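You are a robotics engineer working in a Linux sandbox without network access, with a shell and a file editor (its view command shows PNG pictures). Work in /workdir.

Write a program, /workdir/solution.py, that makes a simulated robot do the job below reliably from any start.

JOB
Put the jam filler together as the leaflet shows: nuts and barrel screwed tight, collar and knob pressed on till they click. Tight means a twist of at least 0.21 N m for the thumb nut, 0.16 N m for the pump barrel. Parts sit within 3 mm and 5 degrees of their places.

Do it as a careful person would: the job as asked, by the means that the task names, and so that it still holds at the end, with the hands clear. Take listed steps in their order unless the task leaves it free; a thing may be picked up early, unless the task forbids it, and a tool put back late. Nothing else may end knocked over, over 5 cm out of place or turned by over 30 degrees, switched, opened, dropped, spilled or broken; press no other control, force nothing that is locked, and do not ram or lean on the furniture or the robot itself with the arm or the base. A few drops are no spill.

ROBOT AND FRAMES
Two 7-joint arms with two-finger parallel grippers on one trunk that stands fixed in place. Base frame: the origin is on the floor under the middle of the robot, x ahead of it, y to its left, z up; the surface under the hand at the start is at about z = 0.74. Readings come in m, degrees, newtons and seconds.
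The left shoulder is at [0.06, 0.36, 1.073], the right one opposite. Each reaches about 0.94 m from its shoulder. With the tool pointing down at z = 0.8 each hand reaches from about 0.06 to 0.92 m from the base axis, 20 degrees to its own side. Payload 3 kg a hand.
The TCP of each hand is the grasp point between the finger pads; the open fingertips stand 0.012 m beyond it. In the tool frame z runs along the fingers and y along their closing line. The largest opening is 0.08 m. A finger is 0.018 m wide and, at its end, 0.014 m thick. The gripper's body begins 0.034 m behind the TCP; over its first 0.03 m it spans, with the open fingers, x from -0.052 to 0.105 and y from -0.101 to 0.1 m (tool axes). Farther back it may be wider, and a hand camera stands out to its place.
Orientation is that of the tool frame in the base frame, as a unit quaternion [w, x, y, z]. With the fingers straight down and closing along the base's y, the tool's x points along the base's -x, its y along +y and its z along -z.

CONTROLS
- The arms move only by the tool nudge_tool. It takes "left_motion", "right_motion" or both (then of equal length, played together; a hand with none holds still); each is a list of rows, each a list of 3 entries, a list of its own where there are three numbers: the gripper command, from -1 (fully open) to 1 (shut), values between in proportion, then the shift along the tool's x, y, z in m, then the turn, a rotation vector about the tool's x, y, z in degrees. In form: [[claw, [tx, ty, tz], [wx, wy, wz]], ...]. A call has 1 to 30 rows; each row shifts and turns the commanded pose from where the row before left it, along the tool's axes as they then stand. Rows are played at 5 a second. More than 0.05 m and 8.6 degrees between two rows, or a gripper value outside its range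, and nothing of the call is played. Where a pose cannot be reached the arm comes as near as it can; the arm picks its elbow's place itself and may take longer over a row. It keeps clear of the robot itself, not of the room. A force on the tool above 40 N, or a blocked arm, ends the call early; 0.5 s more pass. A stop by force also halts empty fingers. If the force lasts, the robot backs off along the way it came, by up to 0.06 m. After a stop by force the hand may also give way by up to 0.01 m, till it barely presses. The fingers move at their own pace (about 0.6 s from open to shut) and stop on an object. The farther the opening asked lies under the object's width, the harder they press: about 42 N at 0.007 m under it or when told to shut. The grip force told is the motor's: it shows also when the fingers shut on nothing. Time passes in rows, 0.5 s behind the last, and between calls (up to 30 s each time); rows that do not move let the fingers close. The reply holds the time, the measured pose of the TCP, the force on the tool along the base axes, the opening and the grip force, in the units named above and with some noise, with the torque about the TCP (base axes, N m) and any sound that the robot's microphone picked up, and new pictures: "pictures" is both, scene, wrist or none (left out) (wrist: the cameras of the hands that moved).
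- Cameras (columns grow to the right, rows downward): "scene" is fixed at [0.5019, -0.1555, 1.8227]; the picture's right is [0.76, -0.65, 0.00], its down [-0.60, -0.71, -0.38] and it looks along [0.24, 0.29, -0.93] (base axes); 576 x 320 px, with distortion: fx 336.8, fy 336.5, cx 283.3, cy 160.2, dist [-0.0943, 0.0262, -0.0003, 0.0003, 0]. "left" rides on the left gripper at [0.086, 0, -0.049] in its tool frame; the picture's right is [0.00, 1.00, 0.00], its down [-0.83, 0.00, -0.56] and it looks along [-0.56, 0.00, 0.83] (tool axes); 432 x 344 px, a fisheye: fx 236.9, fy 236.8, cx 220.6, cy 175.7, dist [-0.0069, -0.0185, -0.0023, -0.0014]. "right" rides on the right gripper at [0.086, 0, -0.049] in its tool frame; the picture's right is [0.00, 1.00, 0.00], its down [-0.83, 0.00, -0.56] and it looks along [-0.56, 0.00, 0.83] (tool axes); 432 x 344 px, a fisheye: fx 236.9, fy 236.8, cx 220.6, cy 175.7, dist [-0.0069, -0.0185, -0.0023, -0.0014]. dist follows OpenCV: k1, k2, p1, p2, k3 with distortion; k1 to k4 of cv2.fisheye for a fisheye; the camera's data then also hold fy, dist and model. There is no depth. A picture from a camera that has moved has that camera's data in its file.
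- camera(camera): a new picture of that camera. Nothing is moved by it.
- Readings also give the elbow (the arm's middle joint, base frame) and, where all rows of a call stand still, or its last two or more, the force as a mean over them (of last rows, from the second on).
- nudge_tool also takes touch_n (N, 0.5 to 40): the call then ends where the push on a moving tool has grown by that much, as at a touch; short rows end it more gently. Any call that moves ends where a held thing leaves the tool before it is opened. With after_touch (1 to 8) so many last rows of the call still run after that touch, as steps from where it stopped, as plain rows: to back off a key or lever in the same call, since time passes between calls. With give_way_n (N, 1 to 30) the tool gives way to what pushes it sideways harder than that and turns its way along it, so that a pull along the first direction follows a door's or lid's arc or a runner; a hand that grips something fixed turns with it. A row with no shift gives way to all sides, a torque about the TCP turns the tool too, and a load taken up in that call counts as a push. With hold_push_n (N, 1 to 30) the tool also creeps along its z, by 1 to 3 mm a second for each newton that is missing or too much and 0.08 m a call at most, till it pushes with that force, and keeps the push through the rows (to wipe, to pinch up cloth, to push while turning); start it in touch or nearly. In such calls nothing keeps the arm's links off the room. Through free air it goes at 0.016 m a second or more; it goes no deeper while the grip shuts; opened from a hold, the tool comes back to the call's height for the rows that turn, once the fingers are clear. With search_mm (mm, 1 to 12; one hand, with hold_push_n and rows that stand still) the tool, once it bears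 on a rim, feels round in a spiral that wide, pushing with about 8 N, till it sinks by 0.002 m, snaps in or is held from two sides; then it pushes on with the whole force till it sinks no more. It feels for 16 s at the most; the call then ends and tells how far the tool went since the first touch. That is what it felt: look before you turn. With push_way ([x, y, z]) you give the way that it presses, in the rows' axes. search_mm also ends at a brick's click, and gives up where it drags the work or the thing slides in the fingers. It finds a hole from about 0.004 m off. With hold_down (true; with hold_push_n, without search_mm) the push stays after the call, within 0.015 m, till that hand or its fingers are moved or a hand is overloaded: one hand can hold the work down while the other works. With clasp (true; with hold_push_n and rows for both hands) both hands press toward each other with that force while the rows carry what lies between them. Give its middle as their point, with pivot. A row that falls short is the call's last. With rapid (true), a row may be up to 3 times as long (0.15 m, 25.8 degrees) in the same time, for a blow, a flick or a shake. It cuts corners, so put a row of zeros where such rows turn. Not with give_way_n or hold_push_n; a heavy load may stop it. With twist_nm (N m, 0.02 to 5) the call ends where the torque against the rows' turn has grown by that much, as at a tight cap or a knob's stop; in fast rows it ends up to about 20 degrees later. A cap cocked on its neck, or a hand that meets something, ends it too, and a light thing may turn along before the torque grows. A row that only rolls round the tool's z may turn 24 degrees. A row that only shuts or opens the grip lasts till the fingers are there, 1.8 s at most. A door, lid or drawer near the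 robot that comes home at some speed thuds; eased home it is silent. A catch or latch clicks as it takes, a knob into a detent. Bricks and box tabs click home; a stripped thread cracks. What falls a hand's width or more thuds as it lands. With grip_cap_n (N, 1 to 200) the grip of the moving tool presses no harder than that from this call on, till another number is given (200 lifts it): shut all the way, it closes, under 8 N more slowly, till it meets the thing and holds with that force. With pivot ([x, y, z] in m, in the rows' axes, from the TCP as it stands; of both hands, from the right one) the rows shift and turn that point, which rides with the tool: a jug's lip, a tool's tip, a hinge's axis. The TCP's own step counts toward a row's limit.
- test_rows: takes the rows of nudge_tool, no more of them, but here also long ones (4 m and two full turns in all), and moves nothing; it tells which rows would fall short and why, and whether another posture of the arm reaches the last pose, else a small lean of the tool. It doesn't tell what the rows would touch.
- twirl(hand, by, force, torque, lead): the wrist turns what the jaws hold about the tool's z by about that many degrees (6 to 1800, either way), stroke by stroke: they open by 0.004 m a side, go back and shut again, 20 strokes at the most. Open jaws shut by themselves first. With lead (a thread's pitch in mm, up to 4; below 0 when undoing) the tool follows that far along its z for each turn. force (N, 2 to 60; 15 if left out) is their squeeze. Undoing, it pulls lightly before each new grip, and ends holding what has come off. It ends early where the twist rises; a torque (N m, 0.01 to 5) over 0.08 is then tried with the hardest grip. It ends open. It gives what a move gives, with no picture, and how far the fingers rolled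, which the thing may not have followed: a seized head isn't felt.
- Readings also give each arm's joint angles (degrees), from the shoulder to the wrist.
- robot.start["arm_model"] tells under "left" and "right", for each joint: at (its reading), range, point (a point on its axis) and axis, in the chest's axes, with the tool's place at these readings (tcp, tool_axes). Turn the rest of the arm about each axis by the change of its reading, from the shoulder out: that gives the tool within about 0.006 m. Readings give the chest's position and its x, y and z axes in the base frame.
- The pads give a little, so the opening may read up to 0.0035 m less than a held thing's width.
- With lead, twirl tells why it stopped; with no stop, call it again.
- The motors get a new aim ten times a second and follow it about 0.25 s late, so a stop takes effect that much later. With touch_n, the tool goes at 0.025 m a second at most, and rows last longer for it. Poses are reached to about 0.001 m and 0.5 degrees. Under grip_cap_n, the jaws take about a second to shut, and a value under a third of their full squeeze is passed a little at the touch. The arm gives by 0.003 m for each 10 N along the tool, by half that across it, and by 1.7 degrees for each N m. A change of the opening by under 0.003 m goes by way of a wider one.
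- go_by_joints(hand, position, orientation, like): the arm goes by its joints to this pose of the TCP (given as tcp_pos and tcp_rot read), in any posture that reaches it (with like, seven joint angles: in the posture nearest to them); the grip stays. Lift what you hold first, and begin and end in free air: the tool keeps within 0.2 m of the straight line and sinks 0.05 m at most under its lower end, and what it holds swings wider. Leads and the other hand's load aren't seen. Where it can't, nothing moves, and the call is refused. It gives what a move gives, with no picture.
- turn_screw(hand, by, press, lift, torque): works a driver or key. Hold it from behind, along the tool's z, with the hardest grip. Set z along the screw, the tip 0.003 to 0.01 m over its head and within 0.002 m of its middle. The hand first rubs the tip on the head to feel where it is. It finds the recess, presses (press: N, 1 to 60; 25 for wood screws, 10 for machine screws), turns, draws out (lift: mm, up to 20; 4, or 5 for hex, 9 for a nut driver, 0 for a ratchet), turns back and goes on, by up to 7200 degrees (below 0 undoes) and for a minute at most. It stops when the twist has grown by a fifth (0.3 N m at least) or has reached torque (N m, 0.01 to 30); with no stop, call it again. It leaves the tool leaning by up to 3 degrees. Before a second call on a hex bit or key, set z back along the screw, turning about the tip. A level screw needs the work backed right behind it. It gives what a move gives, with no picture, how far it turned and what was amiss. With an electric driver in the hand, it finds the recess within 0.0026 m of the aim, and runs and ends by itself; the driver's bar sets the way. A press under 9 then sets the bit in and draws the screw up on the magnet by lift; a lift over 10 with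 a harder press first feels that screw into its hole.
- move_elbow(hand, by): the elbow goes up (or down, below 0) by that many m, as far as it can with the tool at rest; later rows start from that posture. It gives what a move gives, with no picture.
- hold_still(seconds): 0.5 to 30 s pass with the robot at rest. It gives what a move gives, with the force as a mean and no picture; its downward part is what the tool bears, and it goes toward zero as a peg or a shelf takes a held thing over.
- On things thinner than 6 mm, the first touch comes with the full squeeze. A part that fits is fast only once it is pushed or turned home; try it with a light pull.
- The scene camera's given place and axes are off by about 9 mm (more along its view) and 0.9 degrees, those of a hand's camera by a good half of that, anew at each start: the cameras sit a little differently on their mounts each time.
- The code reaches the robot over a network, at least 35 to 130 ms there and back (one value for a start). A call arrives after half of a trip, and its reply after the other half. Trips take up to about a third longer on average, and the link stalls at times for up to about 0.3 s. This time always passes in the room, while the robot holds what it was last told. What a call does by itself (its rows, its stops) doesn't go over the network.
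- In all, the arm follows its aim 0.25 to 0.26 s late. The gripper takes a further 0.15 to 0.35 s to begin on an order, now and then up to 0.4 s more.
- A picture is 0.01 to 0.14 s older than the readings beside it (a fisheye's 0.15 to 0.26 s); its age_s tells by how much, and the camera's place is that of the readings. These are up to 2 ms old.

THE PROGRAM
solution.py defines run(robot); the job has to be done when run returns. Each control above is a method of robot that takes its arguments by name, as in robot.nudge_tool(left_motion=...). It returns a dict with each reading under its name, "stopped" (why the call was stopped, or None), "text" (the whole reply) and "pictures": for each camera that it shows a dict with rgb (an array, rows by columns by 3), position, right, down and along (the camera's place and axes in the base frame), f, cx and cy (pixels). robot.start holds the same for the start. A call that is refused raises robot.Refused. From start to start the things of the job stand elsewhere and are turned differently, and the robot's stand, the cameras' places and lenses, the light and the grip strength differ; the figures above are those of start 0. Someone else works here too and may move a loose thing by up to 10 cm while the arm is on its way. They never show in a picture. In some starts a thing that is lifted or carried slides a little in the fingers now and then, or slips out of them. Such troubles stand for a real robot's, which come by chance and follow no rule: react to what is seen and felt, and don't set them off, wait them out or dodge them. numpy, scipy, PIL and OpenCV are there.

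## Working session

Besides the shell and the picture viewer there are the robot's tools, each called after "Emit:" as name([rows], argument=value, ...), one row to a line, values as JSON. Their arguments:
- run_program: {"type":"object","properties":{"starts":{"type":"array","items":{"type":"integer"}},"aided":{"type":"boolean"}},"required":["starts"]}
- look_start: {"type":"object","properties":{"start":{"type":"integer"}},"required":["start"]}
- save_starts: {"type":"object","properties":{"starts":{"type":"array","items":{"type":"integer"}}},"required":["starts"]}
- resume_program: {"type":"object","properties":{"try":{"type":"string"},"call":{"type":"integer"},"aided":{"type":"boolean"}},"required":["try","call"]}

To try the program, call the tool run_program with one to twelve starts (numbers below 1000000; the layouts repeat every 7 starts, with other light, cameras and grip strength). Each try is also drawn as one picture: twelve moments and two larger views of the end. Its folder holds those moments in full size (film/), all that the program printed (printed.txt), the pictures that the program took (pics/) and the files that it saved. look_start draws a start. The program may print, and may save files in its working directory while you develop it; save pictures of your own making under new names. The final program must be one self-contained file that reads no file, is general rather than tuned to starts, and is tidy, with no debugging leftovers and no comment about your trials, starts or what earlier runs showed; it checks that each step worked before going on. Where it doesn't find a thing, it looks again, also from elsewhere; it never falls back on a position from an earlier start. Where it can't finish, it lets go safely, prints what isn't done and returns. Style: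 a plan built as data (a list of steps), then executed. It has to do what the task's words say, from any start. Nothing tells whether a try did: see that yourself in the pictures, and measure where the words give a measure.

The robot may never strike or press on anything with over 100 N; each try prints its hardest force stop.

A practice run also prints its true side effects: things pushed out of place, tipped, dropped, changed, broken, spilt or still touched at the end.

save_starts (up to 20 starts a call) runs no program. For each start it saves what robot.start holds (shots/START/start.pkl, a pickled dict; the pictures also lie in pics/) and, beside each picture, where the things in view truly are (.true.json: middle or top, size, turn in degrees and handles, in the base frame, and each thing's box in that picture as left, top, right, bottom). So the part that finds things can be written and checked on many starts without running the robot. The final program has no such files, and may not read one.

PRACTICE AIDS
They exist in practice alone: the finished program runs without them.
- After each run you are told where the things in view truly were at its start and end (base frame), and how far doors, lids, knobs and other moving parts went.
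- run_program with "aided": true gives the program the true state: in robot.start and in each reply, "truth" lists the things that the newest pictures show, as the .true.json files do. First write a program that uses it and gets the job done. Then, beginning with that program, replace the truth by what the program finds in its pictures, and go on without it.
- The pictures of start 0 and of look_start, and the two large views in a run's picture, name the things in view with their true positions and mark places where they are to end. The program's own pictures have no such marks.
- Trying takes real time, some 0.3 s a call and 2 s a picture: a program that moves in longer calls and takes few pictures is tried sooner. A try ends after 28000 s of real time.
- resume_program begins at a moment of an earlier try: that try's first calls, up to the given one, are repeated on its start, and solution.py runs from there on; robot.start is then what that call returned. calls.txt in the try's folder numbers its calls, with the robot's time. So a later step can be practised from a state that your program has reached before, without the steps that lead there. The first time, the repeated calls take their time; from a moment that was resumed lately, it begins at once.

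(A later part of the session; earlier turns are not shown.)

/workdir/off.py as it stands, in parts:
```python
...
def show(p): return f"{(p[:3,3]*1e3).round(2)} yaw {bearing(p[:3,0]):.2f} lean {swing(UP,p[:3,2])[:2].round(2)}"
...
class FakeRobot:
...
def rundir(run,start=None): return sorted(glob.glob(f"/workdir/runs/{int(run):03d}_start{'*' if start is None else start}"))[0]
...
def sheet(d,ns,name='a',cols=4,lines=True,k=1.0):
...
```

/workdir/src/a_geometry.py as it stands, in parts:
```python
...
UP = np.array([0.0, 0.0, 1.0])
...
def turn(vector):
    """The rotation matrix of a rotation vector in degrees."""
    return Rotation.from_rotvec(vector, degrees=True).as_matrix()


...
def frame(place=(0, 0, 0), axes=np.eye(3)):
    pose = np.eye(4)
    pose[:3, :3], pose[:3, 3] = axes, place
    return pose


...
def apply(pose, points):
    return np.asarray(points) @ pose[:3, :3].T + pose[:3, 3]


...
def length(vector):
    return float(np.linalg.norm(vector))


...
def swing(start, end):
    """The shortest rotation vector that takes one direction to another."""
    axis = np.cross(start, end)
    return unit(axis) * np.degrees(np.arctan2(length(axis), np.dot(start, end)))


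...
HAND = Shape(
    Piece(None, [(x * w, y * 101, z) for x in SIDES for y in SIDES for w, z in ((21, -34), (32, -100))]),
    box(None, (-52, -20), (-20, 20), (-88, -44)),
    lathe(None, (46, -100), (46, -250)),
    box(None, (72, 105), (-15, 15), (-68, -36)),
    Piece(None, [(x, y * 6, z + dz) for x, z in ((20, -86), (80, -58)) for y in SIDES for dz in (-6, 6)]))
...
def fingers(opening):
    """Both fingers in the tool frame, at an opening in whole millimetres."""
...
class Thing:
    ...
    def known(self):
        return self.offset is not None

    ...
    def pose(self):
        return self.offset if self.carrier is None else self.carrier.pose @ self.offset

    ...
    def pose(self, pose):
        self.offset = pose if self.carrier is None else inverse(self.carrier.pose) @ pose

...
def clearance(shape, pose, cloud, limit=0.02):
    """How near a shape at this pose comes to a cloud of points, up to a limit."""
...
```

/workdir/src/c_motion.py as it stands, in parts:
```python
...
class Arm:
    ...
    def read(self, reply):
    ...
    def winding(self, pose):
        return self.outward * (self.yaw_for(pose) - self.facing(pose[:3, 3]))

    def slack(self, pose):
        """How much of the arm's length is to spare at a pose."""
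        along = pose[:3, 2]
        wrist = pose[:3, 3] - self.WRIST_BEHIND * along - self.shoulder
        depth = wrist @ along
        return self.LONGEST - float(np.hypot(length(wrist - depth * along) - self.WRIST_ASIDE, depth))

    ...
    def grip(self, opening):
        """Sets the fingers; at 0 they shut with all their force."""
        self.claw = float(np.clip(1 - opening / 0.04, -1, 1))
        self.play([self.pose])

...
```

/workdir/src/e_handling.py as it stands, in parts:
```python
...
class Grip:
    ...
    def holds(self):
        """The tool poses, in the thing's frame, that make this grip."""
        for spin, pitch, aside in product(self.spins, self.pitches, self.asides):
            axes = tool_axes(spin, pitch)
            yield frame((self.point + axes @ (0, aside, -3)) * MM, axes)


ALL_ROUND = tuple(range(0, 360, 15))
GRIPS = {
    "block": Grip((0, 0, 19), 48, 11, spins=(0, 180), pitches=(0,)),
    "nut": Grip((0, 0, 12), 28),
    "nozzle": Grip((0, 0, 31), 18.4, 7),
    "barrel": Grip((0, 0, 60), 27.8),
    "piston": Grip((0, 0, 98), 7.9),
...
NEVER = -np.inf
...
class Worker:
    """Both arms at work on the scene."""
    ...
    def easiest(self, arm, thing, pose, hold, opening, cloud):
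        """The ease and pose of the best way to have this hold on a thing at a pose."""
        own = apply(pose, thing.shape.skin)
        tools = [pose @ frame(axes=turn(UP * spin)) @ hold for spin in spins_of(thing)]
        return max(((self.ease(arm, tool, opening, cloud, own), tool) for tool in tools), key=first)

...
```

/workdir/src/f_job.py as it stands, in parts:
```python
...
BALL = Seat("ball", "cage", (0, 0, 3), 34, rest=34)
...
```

View /workdir/start0/pics/000_scene.png

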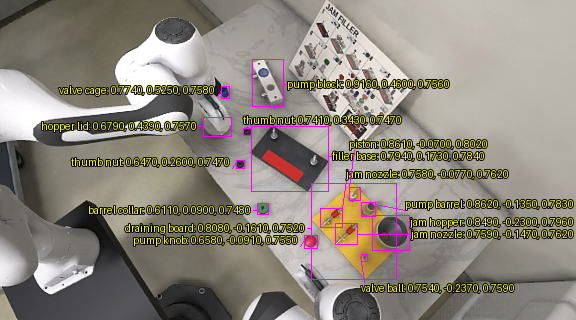

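```bash
cd /workdir && W=200 ./lg 19 9 '=====.5' | grep -v hold_still | head -70; cat runs/019_start9/printed.txt | tail -12
```

```text
 213.7 ===== 5 left thumb nut onto its stud
 216.2 choose left nut left 48.845 (5.68)
 233.2 held left nut q 0.94 pic 28 [665.4 250.4 840.2] yaw 39.1 lean [-0.1 -0.3] d [-0.1 -0.3 0.3] err [-0.7 0.4 -0.5] tyaw -102.0 ttilt 0
 238.6 #125 l 11 {touch_n: 4} [665.1 251.7 834.8] y-5.8 t0.5 F -0.7 -0.3 0.3 M 0.02 -0.01 -0.01 w 26.7 32.6 TOUCH11
 238.6 felt [-0.5248 -0.6189 8.7842]
 242.4 sound left nut q 0.99 pic 29 [665.6 251.4 819.1] yaw -66.0 lean [-0. -0.5] d [-0. 0. -0.7] err [ 0.5 -0.6 -0.5] tyaw -103.0 ttilt 0
 242.4 short 7.806
 242.4 TRUE thumb nut [0.652, 0.302, 0.747] -109.0 0 [0.74, 0.755] [-133.7 7.8 -33. ]
 242.4 TRUE thumb nut [0.665, 0.252, 0.827] -103.0 0 [0.819, 0.834] [-82.7 -0.6 47. ]
 242.4 ===== 6 left thumb nut tight
 243.9 choose left nut left 49.875 (-6.00)
 256.6 #139 l 8 {hp: 4} [665.4 252. 834. ] y-95.8 t0.2 F -6.4 3.4 3.6 M -0.06 -0.08 0.0 w 27.0 33.0
 321.2 #140 l twirl {by: 1440, force: 15, torque: 0.3, lead: 1.25} [665. 251.9 830.9] y123.7 t1.1 F -1.1 0.4 -0.8 M 0.06 0.04 0.01 w 41.9 0.1 fingers rolled: 1040.0 strokes: 7
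 385.6 #141 l twirl {by: 1440, force: 15, torque: 0.3, lead: 1.25} [664.9 251.4 828.2] y123.5 t1.2 F 0.4 -0.1 0.7 M -0.01 0.0 0.01 w 43.1 0.0 fingers rolled: 900.0 strokes: 6
 421.6 #142 l twirl {by: 1440, force: 15, torque: 0.3, lead: 1.25} [665. 250.9 827.9] y-64.6 t1.1 F -0.2 -0.1 0.0 M -0.01 0.0 0.01 w 42.0 0.1 fingers rolled: 184.0 strokes: 4 stopped: TWIST
 511.9 #165 l twirl {by: 1440, force: 15, torque: 0.3, lead: 1.25} [665.8 251. 832.1] y121.3 t1.5 F 0.6 0.2 -0.3 M 0.02 0.0 0.03 w 42.1 0.0 fingers rolled: 701.0 strokes: 7
 583.5 #166 l twirl {by: 1440, force: 15, torque: 0.3, lead: 1.25} [662.7 254.4 837.2] y130.7 t1.4 F -0.3 -0.4 0.0 M 0.05 -0.03 0.0 w 41.9 0.0 fingers rolled: 890.0 strokes: 6
 583.5 SETBACK the left nut does not get tight
 588.2 choose left nut left 49.874 (-5.98)
 606.2 #180 l 8 {hp: 4} [664. 254.6 833.5] y-95.2 t0.4 F 2.5 1.0 2.9 M 0.07 0.06 0.44 w 26.2 32.8
 633.0 #181 l twirl {by: 1440, force: 15, torque: 0.3, lead: 1.25} [663. 253.7 833.7] y-85.2 t0.5 F -0.3 0.6 -0.2 M -0.02 0.0 0.0 w 41.4 0.0 fingers rolled: 170.0 strokes: 4 stopped: TWIST
 649.5 sound left nut q 0.88 pic 34 [663.1 254. 811.6] yaw -65.9 lean [-0.3 -0.1] d [-0. 0. -8.2] err [ 0.1 -0. -0.1] tyaw -134.0 ttilt 0
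 649.5 short 0.269
 649.5 TRUE thumb nut [0.651, 0.305, 0.747] -111.0 0 [0.74, 0.755] [-133.3 8.8 -33. ]
 649.5 TRUE thumb nut [0.663, 0.254, 0.819] -134.0 0 [0.812, 0.827] [-81.8 -1. 39. ]
 649.5 ===== 7 right thumb nut onto its stud
 651.0 choose right nut left 46.645 (18.56)
 663.0 confirm right nut q 0.62 pic 36 [760.3 545.4 740. ] yaw 49.2 d [-1.9 -1.8 0. ] err [109.3 240.4 0.3] tyaw -111.0 ttilt 0
 670.9 held right nut q 0.47 pic 37 [717. 106.4 846.3] yaw 11.4 lean [ 7.9 21.5] d [-11.1 3.9 6.4] err [ 56.7 -148.6 34.1] tyaw -134.0 ttilt 0
 676.5 #210 l 11 {touch_n: 4} [738.8 102.3 838.1] y-20.7 t22.8 F 1.5 -0.9 0.2 M 0.01 0.0 0.01 w 27.3 33.3 TOUCH7
 676.5 felt [ 0.4587 1.0261 14.6137]
 679.7 #211 l 5 {hp: 8, search_mm: 3} [742.7 100.8 828.3] y-20.7 t22.5 F -0.6 -0.2 0.5 M 0.02 0.02 0.0 w 27.3 33.2 went: [0.0036, -0.0009, -0.0084] SANK
 679.7 searched [3.4167 3.9103 4.844 ]
 683.3 sound right nut q 0.16 pic 38 [730.3 105.1 829. ] yaw -65.5 lean [-0. 0.] d [-0. -0. 9.2] err [ 67.3 -148.9 17.3] tyaw -134.0 ttilt 0
 683.3 short 17.656
 683.3 SETBACK the right nut is not in its seat
 690.7 LOST [([0.651, 0.305, 0.747], -111.0, 0), ([0.663, 0.254, 0.819], -134.0, 0)]
 694.6 LOST [([0.651, 0.305, 0.747], -111.0, 0), ([0.663, 0.254, 0.819], -134.0, 0)]
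 700.9 LOST [([0.651, 0.305, 0.747], -111.0, 0), ([0.663, 0.254, 0.819], -134.0, 0)]
 706.6 LOST [([0.651, 0.305, 0.747], -111.0, 0), ([0.663, 0.254, 0.819], -134.0, 0)]
 706.6 SETBACK no hand can take the right nut to its place
 713.9 SETBACK no hand can take the right nut to its place
 719.4 SETBACK no hand can take the right nut to its place
left thumb nut tight: the left nut does not get tight
right thumb nut onto its stud: the right nut is not in its seat
right thumb nut onto its stud: no hand can take the right nut to its place
right thumb nut onto its stud: no hand can take the right nut to its place
right thumb nut onto its stud: no hand can take the right nut to its place
step 7 time 719.4 pics 43 real 1235
```

```bash
cd /workdir && W=200 ./lg 19 7 '=====.1' | head -40; cat runs/019_start7/printed.txt | tail
```

```text
 38.0 ===== 1 draw the base within reach
 69.2 tow (-82, 25, 66) [-0.125 -0.003 -0. ] [0.7173 0.1832] -40.694
 69.2 aside left nut [0.6464 0.26 0.74 ] [0.605 0.3426 0.74 ]
 69.2 choose left nut left 47.876 (-3.28)
 90.6 held left nut q 0.94 pic 10 [606.2 341.6 753.3] yaw 89.8 lean [-0.3 -0.6] d [ 0.3 -0.1 0.6] err [-0.9 -0.3 -0.3] tyaw -55.0 ttilt 1
 93.6 #39 l 10 {touch_n: 2} [604. 343.9 755.1] y0.2 t0.3 F -0.2 -0.4 1.0 M -0.01 -0.01 -0.03 w 27.3 28.2 TOUCH10
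 96.0 choose base left 47.604 (-88.63)
 122.1 tow (82, 25, 66) [-0.0674 -0.0412 -0. ] [0.6685 0.1636] -63.404
 122.1 aside collar [0.6102 0.0903 0.74 ] [ 0.6094 -0.0374 0.74 ]
 122.1 choose collar left 49.848 (-21.90)
 143.3 held collar q 0.92 pic 16 [608.9 -37.8 751.5] yaw 59.9 lean [-0. -0.2] d [-0. -0.6 -0.2] err [-0.1 -0.8 -0.5] tyaw -84.0 ttilt 0
 146.5 #71 l 9 {touch_n: 2} [609. -38.6 756.1] y-30.1 t0.2 F 0.8 0.6 -1.6 M 0.0 0.0 -0.01 w 36.1 27.6 TOUCH9
 149.2 choose base left 48.809 (-58.53)
 171.1 tow (-82, 25, 66) [ 0.0213 0.0115 -0. ] [0.6804 0.1704] -67.023
 171.1 choose base left 48.462 (-61.68)
 189.9 ===== 2 calibrate the right camera
 218.1 calibrated right 0.959 [ 2.6445 -0.6722 -3.368 ] [ 0.0967 -0.1387 0.1018]
 218.1 ===== 3 draw the block within reach
 221.1 SETBACK the block is out of reach
 225.6 SETBACK the block is out of reach
 230.1 SETBACK the block is out of reach
 234.6 SETBACK the block is out of reach
draw the block within reach: the block is out of reach
draw the block within reach: the block is out of reach
draw the block within reach: the block is out of reach
draw the block within reach: the block is out of reach
step 3 time 234.6 pics 28 real 434
```

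```bash
cd /workdir && grep -E 'found|calibr|front' runs/019_start9/log.txt | head -40 | cut -c1-170; python3 -c "
from off import *
d=rundir(19,9); sheet(d,[0,1,2,3,4,5,6,7],cols=4,lines=False)"
```

```text
  14.8    found base q 0.94 pic 2 [811.5 155.7 740. ] yaw -108.8 lean [0. 0.] d  err [-0.5  0.7  1.8] tyaw -109.0 ttilt 0
  35.9 calibrated left 0.954 [ 2.6284 -0.5925  2.8214] [-0.1047 -0.5298 -0.0492]
  35.9 front 0.548
  35.9    found board q 0.84 pic 1 [ 823.5 -125.5  740. ] yaw 88.9 lean [0. 0.] d  err [-0.5  0.5  0. ] tyaw -91.0 ttilt 0
  35.9    found board q 0.83 pic 3 [ 823.4 -126.2  740. ] yaw 88.7 lean [0. 0.] d  err [-0.6 -0.2  0. ] tyaw -91.0 ttilt 0
  35.9    found board q 0.79 pic 6 [ 823.4 -126.9  740. ] yaw 88.8 lean [0. 0.] d  err [-0.6 -0.9  0. ] tyaw -91.0 ttilt 0
  35.9    found board q 0.84 pic 7 [ 823.7 -125.4  740. ] yaw 89.0 lean [0. 0.] d  err [-0.3  0.6  0. ] tyaw -91.0 ttilt 0
  35.9    found block q 0.94 pic 0 [853.1 427.7 740. ] yaw -86.5 lean [0. 0.] d  err [ 0.2  0.2 -0.1] tyaw -86.0 ttilt 0
  35.9    found lid q 1.00 pic 0 [662.1 450.4 740. ] yaw 50.9 lean [0. 0.] d  err [ 0.1  0.4 -0.2] tyaw -80.0 ttilt 0
  35.9    found lid q 0.42 pic 2 [764.8 527.9 740. ] yaw 8.9 lean [0. 0.] d  err [102.8  77.9  -0.2] tyaw -80.0 ttilt 0
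  35.9    found cage q 0.91 pic 0 [765.8 548.9 740. ] yaw 41.0 lean [0. 0.] d  err [ 0.8 -0.1  0.1] tyaw -114.0 ttilt 0
  35.9    found collar q 0.98 pic 1 [603.7  34.9 740. ] yaw 59.2 lean [0. 0.] d  err [-0.3  0.9 -0. ] tyaw -82.0 ttilt 0
  35.9    found knob q 0.99 pic 1 [ 670.2 -102.5  740. ] yaw 55.4 lean [0. 0.] d  err [-0.8  0.5  0.4] tyaw -75.0 ttilt 0
  35.9    found left nut q 0.99 pic 0 [657.8 296.2 740. ] yaw 89.2 lean [0. 0.] d  err [-0.2  0.2  0.3] tyaw -105.0 ttilt 0
  35.9    found left nut q 1.00 pic 0 [760.5 354.  740. ] yaw 50.7 lean [0. 0.] d  err [-0.5 -0.   0.3] tyaw -88.0 ttilt 0
  35.9    found left nut q 1.00 pic 0 [763. 547. 740.] yaw 48.6 lean [0. 0.] d  err [  2.  193.    0.3] tyaw -88.0 ttilt 0
  35.9    found left nut q 0.45 pic 3 [892.7 238.7 740. ] yaw 74.6 lean [0. 0.] d  err [ 131.7 -115.3    0.3] tyaw -88.0 ttilt 0
  35.9    found left nut q 0.51 pic 3 [1148.4  384.3  740. ] yaw 12.4 lean [0. 0.] d  err [387.4  30.3   0.3] tyaw -88.0 ttilt 0
  35.9    found right nut q 0.99 pic 0 [657.8 296.2 740. ] yaw 89.2 lean [0. 0.] d  err [-0.2  0.2  0.3] tyaw -105.0 ttilt 0
  35.9    found right nut q 1.00 pic 0 [763. 547. 740.] yaw 48.6 lean [0. 0.] d  err [  2.  193.    0.3] tyaw -88.0 ttilt 0
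  35.9    found right nut q 0.45 pic 3 [892.7 238.7 740. ] yaw 74.6 lean [0. 0.] d  err [ 131.7 -115.3    0.3] tyaw -88.0 ttilt 0
  35.9    found right nut q 0.51 pic 3 [1148.4  384.3  740. ] yaw 12.4 lean [0. 0.] d  err [387.4  30.3   0.3] tyaw -88.0 ttilt 0
  96.8    found base q 0.95 pic 10 [696. 170. 740.] yaw -58.9 lean [0. 0.] d [-3.3 -3.9  0. ] err [0.  0.  1.8] tyaw -59.0 ttilt 0
 114.9    found base q 0.94 pic 13 [676.1 166.6 740. ] yaw -65.8 lean [0. 0.] d [ 1.  -1.1  0. ] err [ 0.1 -0.4  1.8] tyaw -66.0 ttilt 0
 114.9 ===== 2 calibrate the right camera
 141.9 calibrated right 0.934 [3.1785 1.205  3.93  ] [-0.3512  0.1245 -0.4893]
 171.3    found block q 0.97 pic 21 [838.3 425.9 740. ] yaw -86.9 lean [0. 0.] d [-1.1 -0.6  0. ] err [-0.7 -0.5 -0.1] tyaw -87.0 ttilt 0
 694.6    found right nut q 0.48 pic 40 [954.1 140.7 740. ] yaw 25.9 lean [0. 0.] d  err [ 291.1 -113.3  -71.6] tyaw -134.0 ttilt 0
 700.9    found right nut q 0.48 pic 40 [954.1 140.7 740. ] yaw 25.9 lean [0. 0.] d  err [ 291.1 -113.3  -71.6] tyaw -134.0 ttilt 0
 706.6    found right nut q 0.58 pic 40 [953.5 140.4 740. ] yaw 26.0 lean [0. 0.] d  err [ 290.5 -113.6  -71.6] tyaw -134.0 ttilt 0
 706.6    found right nut q 0.60 pic 42 [954.  140.6 740. ] yaw 42.3 lean [0. 0.] d  err [ 291.  -113.4  -71.6] tyaw -134.0 ttilt 0
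```

View /workdir/tmp/a.png

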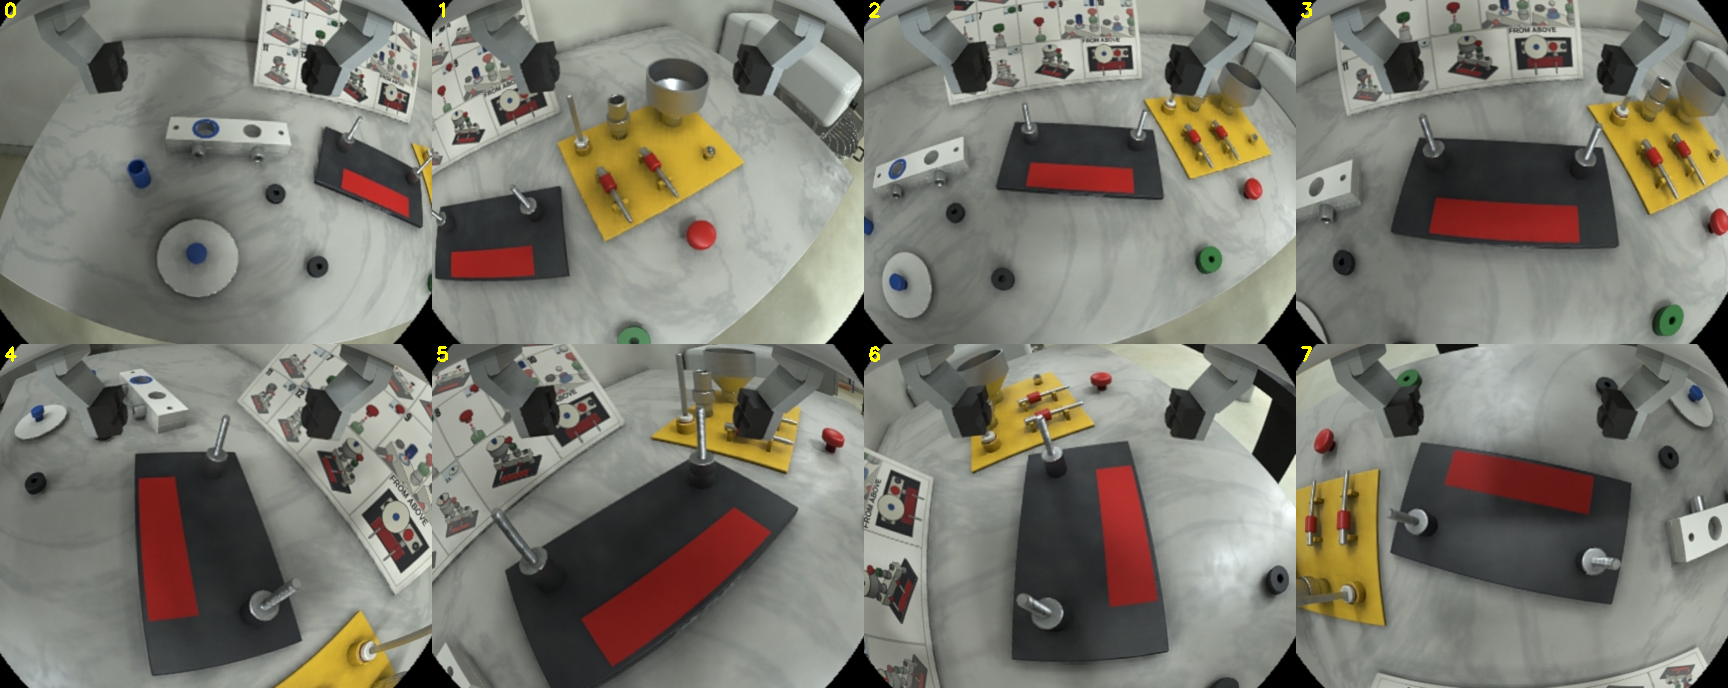

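```bash
cd /workdir && grep -E 'DROPPED|SETBACK|LOST|heard' runs/01[3-9]*/log.txt | grep -v 'does not get tight\|no hand can\|snap' | cut -c1-210 | sed 's/runs\///; s/\/log.txt//' | head -60
```

```text
016_start2: 226.2 SETBACK the base is not where it was
016_start2: 231.2 SETBACK the base is not where it was
016_start2: 236.2 SETBACK the base is not where it was
016_start2: 241.2 SETBACK the base is not where it was
018_start3: 586.9 SETBACK the fingers met something on their way to the collar
018_start3: 636.4 SETBACK the left hand did not arrive (out of reach)
018_start3: 658.7 #305 l 5  [721.7 159.7 935. ] y-82.0 t50.3 F 0.8 0.1 0.0 M 0.02 0.03 0.01 w 36.5 26.9 heard: pop
018_start3: 732.4 SETBACK the left hand did not arrive (out of reach)
018_start3: 776.4 SETBACK the left hand did not arrive (out of reach)
018_start4: 593.4 #292 l 5 {'hold_push_n': 8, 'push_way': [-0.0, -0.0, 1.0], 'search_mm': 3} [708.8 147.8 919.3] y-14.4 t0.2 F 1.7 2.7 7.7 M 0.29 -0.16 0.01 w 36.3 32.2 the left tool went since the
018_start6: 547.9 SETBACK the collar is not where it was
019_start10:1947.6 SETBACK the right hand did not arrive (stopped in row 7 (right hand): the held thing left the tool; the commanded pose is now the measured one)
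019_start10:1949.7 DROPPED hopper [ 0.7205 -0.2145  0.832 ]
019_start10:1955.0 LOST [([0.842, -0.164, 0.796], -92.0, 0)]
019_start10:1958.9 LOST [([0.842, -0.164, 0.796], -92.0, 0)]
019_start10:1964.5 LOST [([0.842, -0.164, 0.796], -92.0, 0)]
019_start10:1972.5 LOST [([0.842, -0.164, 0.796], -92.0, 0)]
019_start10:1975.9 LOST [([0.842, -0.164, 0.796], -92.0, 0)]
019_start10:1983.0 LOST [([0.842, -0.164, 0.796], -92.0, 0)]
019_start10:1986.5 LOST [([0.842, -0.164, 0.796], -92.0, 0)]
019_start10:1986.5 SETBACK the hopper is nowhere to be seen
019_start10:1994.1 LOST [([0.842, -0.164, 0.796], -92.0, 0)]
019_start10:1998.0 LOST [([0.842, -0.164, 0.796], -92.0, 0)]
019_start10:2003.5 LOST [([0.842, -0.164, 0.796], -92.0, 0)]
019_start10:2010.2 LOST [([0.842, -0.164, 0.796], -92.0, 0)]
019_start10:2013.8 LOST [([0.842, -0.164, 0.796], -92.0, 0)]
019_start10:2020.9 LOST [([0.842, -0.164, 0.796], -92.0, 0)]
019_start10:2024.4 LOST [([0.842, -0.164, 0.796], -92.0, 0)]
019_start10:2024.4 SETBACK the hopper is nowhere to be seen
019_start10:2031.8 LOST [([0.842, -0.164, 0.796], -92.0, 0)]
019_start10:2035.7 LOST [([0.842, -0.164, 0.796], -92.0, 0)]
019_start10:2041.2 LOST [([0.842, -0.164, 0.796], -92.0, 0)]
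019_start10:2047.8 LOST [([0.842, -0.164, 0.796], -92.0, 0)]
019_start10:2051.2 LOST [([0.842, -0.164, 0.796], -92.0, 0)]
019_start10:2059.1 LOST [([0.842, -0.164, 0.796], -92.0, 0)]
019_start10:2062.6 LOST [([0.842, -0.164, 0.796], -92.0, 0)]
019_start10:2062.6 SETBACK the hopper is nowhere to be seen
019_start5: 289.5 #166 l 16  [708.1 251.1 871.2] y-74.8 t0.3 F 0.1 -2.2 1.1 M 0.2 -0.04 0.02 w 0.0 30.5 heard: thud stopped in row 13 (left hand): the held thing left the tool; the commanded pose i
019_start5: 289.5 SETBACK the left hand did not arrive (stopped in row 13 (left hand): the held thing left the tool; the commanded pose is now the measured one)
019_start5: 290.5 DROPPED block [0.7002 0.253  0.8637]
019_start5: 298.0 LOST [([0.822, 0.386, 0.756], -94.0, 0)]
019_start5: 302.0 LOST [([0.822, 0.386, 0.756], -94.0, 0)]
019_start5:1771.0 SETBACK the left nozzle is 4 mm short of its place
019_start5:1813.3 SETBACK the left nozzle does not go in
019_start7: 221.1 SETBACK the block is out of reach
019_start7: 225.6 SETBACK the block is out of reach
019_start7: 230.1 SETBACK the block is out of reach
019_start7: 234.6 SETBACK the block is out of reach
019_start9: 683.3 SETBACK the right nut is not in its seat
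019_start9: 690.7 LOST [([0.651, 0.305, 0.747], -111.0, 0), ([0.663, 0.254, 0.819], -134.0, 0)]
019_start9: 694.6 LOST [([0.651, 0.305, 0.747], -111.0, 0), ([0.663, 0.254, 0.819], -134.0, 0)]
019_start9: 700.9 LOST [([0.651, 0.305, 0.747], -111.0, 0), ([0.663, 0.254, 0.819], -134.0, 0)]
019_start9: 706.6 LOST [([0.651, 0.305, 0.747], -111.0, 0), ([0.663, 0.254, 0.819], -134.0, 0)]
```

```bash
cd /workdir && W=200 ./lg 19 5 '=====.9' | grep -v hold_still | head -50
```

```text
1735.7 ===== 9 left nozzle into its socket
1737.2 choose left nozzle right 40.612 (-22.48)
1761.1 held left nozzle q 0.85 pic 64 [637. 201.6 795. ] yaw -8.3 lean [ 37.2 -81.5] d [-0.2 0.2 -0.3] err [-0.8 -0.4 -0.6] tyaw -66.0 ttilt 90
1767.1 #535 r 17 {touch_n: 4} [634.7 200.5 798.4] y23.8 t20.2 F 0.3 -1.0 -1.2 M 0.0 0.03 -0.01 w 17.7 39.2 TOUCH17
1767.1 felt [0.7313 0.1672 0.5214]
1771.0 sound left nozzle q 0.83 pic 65 [661.3 211.5 795.3] yaw -155.9 lean [ 36.2 -82.7] d [-3.3 -1.4 0. ] err [-2.9 -1.9 1.1] tyaw -66.0 ttilt 93
1771.0 short 3.559
1771.0 TRUE jam nozzle [0.622, 0.195, 0.794] -66.0 93 [0.782, 0.807] [-45.1 -71. 14. ]
1771.0 SETBACK the left nozzle is 4 mm short of its place
1776.0 choose left nozzle left 47.393 (24.60)
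1794.4 #553 l 5 {touch_n: 4} [632.9 199. 797.9] y24.2 t0.2 F -0.9 0.5 -0.5 M 0.02 0.02 0.03 w 17.6 39.0 TOUCH3
1794.4 felt [-0.02 -0.0681 3.4873]
1805.2 #554 l 5 {hp: 8, search_mm: 3} [633.3 200.4 798.6] y24.0 t0.8 F -1.0 0.7 0.4 M 0.0 0.01 0.02 w 17.5 38.7 went: [0.0004, 0.0014, 0.0005] SANK
1805.2 searched [0.4834 0.8982 2.5685]
1811.1 #555 l 5 {hp: 8, search_mm: 3} [633. 201.1 798.7] y23.5 t1.1 F -0.2 -0.9 0.5 M 0.01 -0.02 -0.01 w 17.5 39.2 went: [-0.0004, 0.0008, 0.0001] SANK
1811.1 searched [0.6075 1.3904 2.5565]
1813.3 SETBACK the left nozzle does not go in
1817.7 held left nozzle q 0.79 pic 68 [638.6 201.1 796.2] yaw -35.6 lean [ 36.2 -82.3] d [2. 1. 0.5] err [-1.5 -0.4 1.3] tyaw -66.0 ttilt 91
1822.2 #564 l 17 {touch_n: 4} [618. 193.2 797.1] y23.8 t0.1 F -0.8 -0.2 0.8 M 0.01 -0.03 -0.01 w 17.5 38.7 TOUCH5
1822.2 felt [-0.141 0.1721 17.588 ]
1826.0 #565 l 5 {hp: 8, search_mm: 3} [633. 201. 798.4] y23.8 t0.5 F -0.8 -1.5 0.0 M 0.01 0.01 -0.01 w 17.5 38.8 went: [0.0149, 0.0078, 0.0015] SANK
1826.0 searched [0.9155 1.268 0.7307]
1829.5 sound left nozzle q 0.84 pic 69 [662.9 213.9 795.3] yaw 23.6 lean [ 35.6 -82.6] d [-1.2 -0.5 0. ] err [-1.3 -0.4 1.3] tyaw -66.0 ttilt 93
1829.5 short 1.255
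1829.5 TRUE jam nozzle [0.622, 0.196, 0.794] -66.0 93 [0.782, 0.807] [-45.1 -71. 14. ]
1829.5 ===== 10 right nozzle into its socket
1831.2 choose right nozzle right 44.622 (-22.48)
1851.4 held right nozzle q 0.85 pic 72 [673.8 120.6 794. ] yaw 43.4 lean [ 35.8 -82.2] d [-0.6 0. 0. ] err [-0.4 0.2 0.3] tyaw -67.0 ttilt 90
1856.1 #586 r 17 {touch_n: 4} [657.2 113.4 798.2] y24.0 t10.2 F 0.1 0.9 -0.5 M 0.01 0.01 -0.01 w 17.7 39.1 TOUCH6
1856.1 felt [ 0.2419 0.7459 15.8454]
1865.7 #587 r 5 {hp: 8, search_mm: 3} [675.1 119.6 799.5] y24.2 t9.4 F -0.9 -0.4 -0.1 M 0.0 0.01 0.01 w 17.7 38.8 went: [0.0029, -0.0003, 0.0011] SANK
1865.7 searched [ 1.0495 -0.8248 -2.9839]
1869.2 sound right nozzle q 0.86 pic 73 [702.6 131.9 795.3] yaw 24.7 lean [ 36.9 -82. ] d [-1.1 -0.4 0. ] err [-1.3 -0.9 1.3] tyaw -66.0 ttilt 92
1869.2 short 1.162
1869.2 TRUE jam nozzle [0.662, 0.114, 0.794] -66.0 92 [0.783, 0.806] [ 44.2 -70.4 14. ]
1869.2 ===== 11 pump barrel into the block
1871.0 choose barrel right 43.852 (22.51)
1871.0 aside hopper [ 0.8451 -0.2157 0.746 ] [ 0.687 -0.3176 0.74 ]
1871.0 choose hopper right 49.774 (-7.48)
1889.8 held hopper q 0.94 pic 76 [ 688.1 -318. 750.2] yaw -105.3 lean [-0.5 -0.6] d [ 0.7 -1.2 -0.5] err [-0.4 0.4 0.3] tyaw -101.0 ttilt 1
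1893.1 #607 r 8 {touch_n: 2} [ 687.2 -364.1 832.2] y0.2 t0.2 F -0.7 -0.4 -1.9 M -0.08 -0.01 0.0 w 2.4 39.0 TOUCH8
1912.2 held barrel q 0.96 pic 79 [721.5 151.2 822.7] yaw -94.6 lean [ 0.2 -0. ] d [-0.1 0.5 -0. ] err [-0.5 0. 0.2] tyaw -87.0 ttilt 0
1918.1 #624 r 14 {touch_n: 4} [721.6 149.9 873.6] y40.4 t30.2 F -0.2 0.2 -0.5 M 0.0 0.03 0.02 w 27.3 39.1 TOUCH6
1918.1 felt [ 0.2364 -0.2901 16.9603]
1922.5 #625 r 5 {hp: 8, search_mm: 3} [721.6 150.6 861.7] y40.4 t29.8 F -0.8 -0.8 1.1 M -0.01 -0.03 -0.02 w 27.3 38.7 went: [0.0001, 0.0001, 0.0] SANK
1922.5 searched [ 0.0963 -0.3119 5.0522]
1926.1 sound barrel q 0.90 pic 80 [721.8 150.9 798.6] yaw -65.1 lean [ 0.1 -0.3] d [-0. -0. -0.1] err [-0.4 -0.2 0.1] tyaw -88.0 ttilt 0
1926.1 short 4.887
1926.1 TRUE pump barrel [0.722, 0.151, 0.836] -88.0 0 [0.799, 0.874] [36. -0.4 56. ]
1926.1 ===== 12 pump barrel tight
```

```bash
cd /workdir && ls runs/019_start13 | grep state; cat > o4.py <<'E'
from off import *
def load(d,n):
    st=eval(open(f'{d}/state_{n}.txt').read()); W=Worker(FakeRobot(0))
    by={**W.scene.things,'left':W.left,'right':W.right,None:None}
    for k,(c,o,f) in st['things'].items():
        t=W.scene[k]; t.carrier,t.offset,t.fitted=by[c],None if o is None else np.array(o),f
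    for a in W.arms:
        m,a.claw,l=st['arms'][a.side]; a.mount,a.load=np.array(m),by[l]
    W.scene.front=st['front']; return W
def why(W,thing,goal,grip):
    cloud=W.scene.cloud(thing)
    for arm in W.arms:
        for hold in grip.holds():
            e=[W.easiest(arm,thing,p,hold,o,cloud) for p,o in((thing.pose,grip.opening),(goal,grip.opening-6))]
            if max(e[0][0],e[1][0])>NEVER: print(arm.side,round(length(swing(-UP,hold[:3,2]))*np.sign(hold[0,2])),[ (round(x,1),round(arm.winding(t))) for x,t in e])
if __name__=='__main__':
  for s in (13,5):
    W=load(rundir(19,s),17); sc=W.scene
    for t in sc.known(): print(t.name,show(t.pose),end='; ')
    print(); why(W,sc['ball'],BALL.pose(sc,34),GRIPS['ball'])
E
python3 o4.py
```

```text
state_0.txt
state_1.txt
state_10.txt
state_11.txt
state_12.txt
state_13.txt
state_14.txt
state_15.txt
state_16.txt
state_17.txt
state_2.txt
state_3.txt
state_4.txt
state_5.txt
state_6.txt
state_7.txt
state_8.txt
state_9.txt
base [670.02 180.15 740.  ] yaw -73.56 lean [0. 0.]; board [ 847.21 -158.57  740.  ] yaw -116.96 lean [0. 0.]; block [693.99 187.22 779.5 ] yaw -73.56 lean [0. 0.]; lid [666.03 432.18 740.  ] yaw 5.91 lean [0. 0.]; cage [683.8  221.75 793.7 ] yaw -73.56 lean [0. 0.]; collar [704.18 152.69 860.7 ] yaw -73.56 lean [0. 0.]; knob [704.18 152.69 894.  ] yaw -73.56 lean [0. 0.]; left nut [670.78 265.87 811.3 ] yaw -73.56 lean [0. 0.]; right nut [717.2  108.58 811.3 ] yaw -73.56 lean [0. 0.]; left nozzle [657.76 223.45 795.3 ] yaw -28.56 lean [ 25.47 -86.32]; right nozzle [683.23 137.13 795.3 ] yaw -28.56 lean [ 25.47 -86.32]; barrel [704.18 152.69 793.7 ] yaw -73.56 lean [0. 0.]; piston [704.18 152.69 793.7 ] yaw -73.56 lean [0. 0.]; hopper [ 712.15 -343.13  740.  ] yaw 0.00 lean [0. 0.]; ball [ 762.41 -199.58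  750.  ] yaw -116.96 lean [0. 0.]; 
left -10 [(-inf, -78), (20.0, 74)]
left 0 [(-inf, -78), (12.8, -16)]
left 10 [(-inf, -78), (18.4, -16)]
left 20 [(-inf, -78), (18.8, -46)]
right -50 [(9.9, -140), (-inf, 116)]
right -40 [(17.3, -110), (-inf, 116)]
right -30 [(19.1, -65), (-inf, 116)]
right -20 [(21.2, -35), (-inf, 117)]
right -10 [(23.9, -5), (-inf, 117)]
right 0 [(24.9, -5), (-inf, 117)]
right 10 [(23.7, -20), (-inf, 117)]
right 20 [(20.7, 70), (-inf, 117)]
base [683.4  172.86 740.  ] yaw -65.44 lean [0. 0.]; board [ 834.9  -135.74  740.  ] yaw -112.48 lean [0. 0.]; block [706.13 183.25 779.5 ] yaw -65.44 lean [0. 0.]; lid [663.16 402.07 740.  ] yaw 5.58 lean [0. 0.]; cage [691.17 215.99 793.7 ] yaw -65.44 lean [0. 0.]; collar [721.1  150.51 860.7 ] yaw -65.44 lean [0. 0.]; knob [721.1  150.51 894.  ] yaw -65.44 lean [0. 0.]; left nut [672.05 257.83 811.3 ] yaw -65.44 lean [0. 0.]; right nut [740.22 108.67 811.3 ] yaw -65.44 lean [0. 0.]; left nozzle [665.15 214.   795.3 ] yaw -20.44 lean [ 37.41 -81.86]; right nozzle [702.55 132.14 795.3 ] yaw -20.44 lean [ 37.41 -81.86]; barrel [721.1  150.51 793.7 ] yaw -65.44 lean [0. 0.]; piston [721.1  150.51 793.7 ] yaw -65.44 lean [0. 0.]; hopper [ 687.19 -318.9   740.  ] yaw 0.00 lean [0. 0.]; ball [ 753.56 -183.25  750.  ] yaw -112.48 lean [0. 0.]; 
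left -50 [(4.9, -179), (-inf, -52)]
left -40 [(7.7, -179), (-inf, -52)]
left -20 [(-inf, -74), (12.5, -173)]
left -10 [(-inf, -74), (19.9, 82)]
left 0 [(-inf, -74), (12.9, -8)]
left 10 [(-inf, -74), (18.5, -8)]
left 20 [(-inf, -74), (19.0, -38)]
right -50 [(9.2, -113), (-inf, 108)]
right -40 [(17.3, -113), (-inf, 108)]
right -30 [(19.5, -53), (-inf, 108)]
right -20 [(21.4, -23), (-inf, 108)]
right -10 [(23.9, 7), (-inf, 108)]
right 0 [(24.9, -8), (-inf, 108)]
right 10 [(23.8, -8), (-inf, 108)]
right 20 [(20.7, 67), (-inf, 108)]
```

```bash
cd /workdir && cat > o5.py <<'E'
from o4 import *
W=load(rundir(19,13),17); sc=W.scene; t=sc['ball']; arm=W.right; cloud=sc.cloud(t); g=GRIPS['ball']
for pose,op in ((t.pose,g.opening),(BALL.pose(sc,34),g.opening-6)):
  for pitch in (30,40,50):
    hold=next(replace(g,pitches=(pitch,)).holds())
    for spin in ALL_ROUND:
        tool=pose@frame(axes=turn(UP*spin))@hold
        if abs(arm.winding(tool))<50: print(pitch,round(arm.winding(tool)),'slack %.1f hand %.1f own %.1f tips %.1f'%(arm.slack(tool)*1e3,clearance(HAND,tool,cloud)*1e3,clearance(HAND,tool,apply(pose,t.shape.skin))*1e3,clearance(fingers(op),tool,cloud)*1e3))
E
python3 o5.py
```

```text
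30 40 slack 136.5 hand 6.1 own 20.0 tips 3.1
30 25 slack 146.6 hand 1.9 own 20.0 tips 2.1
30 10 slack 151.5 hand -8.3 own 20.0 tips 2.1
30 -5 slack 152.2 hand -13.3 own 20.0 tips 2.0
30 -20 slack 148.6 hand -3.7 own 20.0 tips 2.2
30 -35 slack 140.2 hand 9.7 own 20.0 tips 2.1
40 40 slack 146.1 hand 6.5 own 20.0 tips 2.0
40 25 slack 156.6 hand 1.9 own 20.0 tips 1.7
40 10 slack 160.4 hand -8.3 own 20.0 tips 2.0
40 -5 slack 160.8 hand -16.7 own 20.0 tips 1.8
40 -20 slack 158.4 hand -10.7 own 20.0 tips 1.7
40 -35 slack 150.2 hand -6.5 own 20.0 tips 1.7
50 40 slack 151.4 hand 9.0 own 20.0 tips 2.0
50 25 slack 160.9 hand 1.9 own 20.0 tips 1.9
50 10 slack 160.8 hand -8.3 own 20.0 tips 1.8
50 -5 slack 160.1 hand -20.0 own 20.0 tips 1.8
50 -20 slack 161.6 hand -16.2 own 20.0 tips 1.7
50 -35 slack 155.6 hand -23.7 own 20.0 tips 1.7
30 42 slack 19.9 hand 6.9 own 20.0 tips -0.1
30 27 slack 32.4 hand -7.5 own 20.0 tips -0.1
30 12 slack 39.3 hand -24.4 own 20.0 tips -0.1
30 -3 slack 40.7 hand -26.8 own 20.0 tips 0.3
30 -18 slack 36.8 hand -25.7 own 20.0 tips -0.1
30 -33 slack 27.4 hand -21.4 own 20.0 tips -0.1
30 -49 slack 12.2 hand -17.1 own 20.0 tips -0.1
40 42 slack 33.5 hand 4.2 own 20.0 tips -0.6
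40 27 slack 47.8 hand -1.6 own 20.0 tips -0.0
40 12 slack 54.8 hand -13.5 own 20.0 tips -0.6
40 -3 slack 56.1 hand -25.8 own 20.0 tips -0.0
40 -18 slack 52.4 hand -26.8 own 20.0 tips -0.6
40 -34 slack 42.3 hand -23.1 own 20.0 tips 0.3
40 -49 slack 24.3 hand -18.3 own 20.0 tips -0.6
50 42 slack 42.7 hand -2.2 own 20.0 tips -0.6
50 27 slack 57.2 hand -6.3 own 20.0 tips -0.0
50 12 slack 62.2 hand -13.8 own 20.0 tips -0.6
50 -3 slack 62.7 hand -21.0 own 20.0 tips -0.0
50 -18 slack 60.8 hand -26.2 own 20.0 tips -0.6
50 -34 slack 51.9 hand -26.7 own 20.0 tips 0.3
50 -49 slack 32.5 hand -22.4 own 20.0 tips -0.6
```

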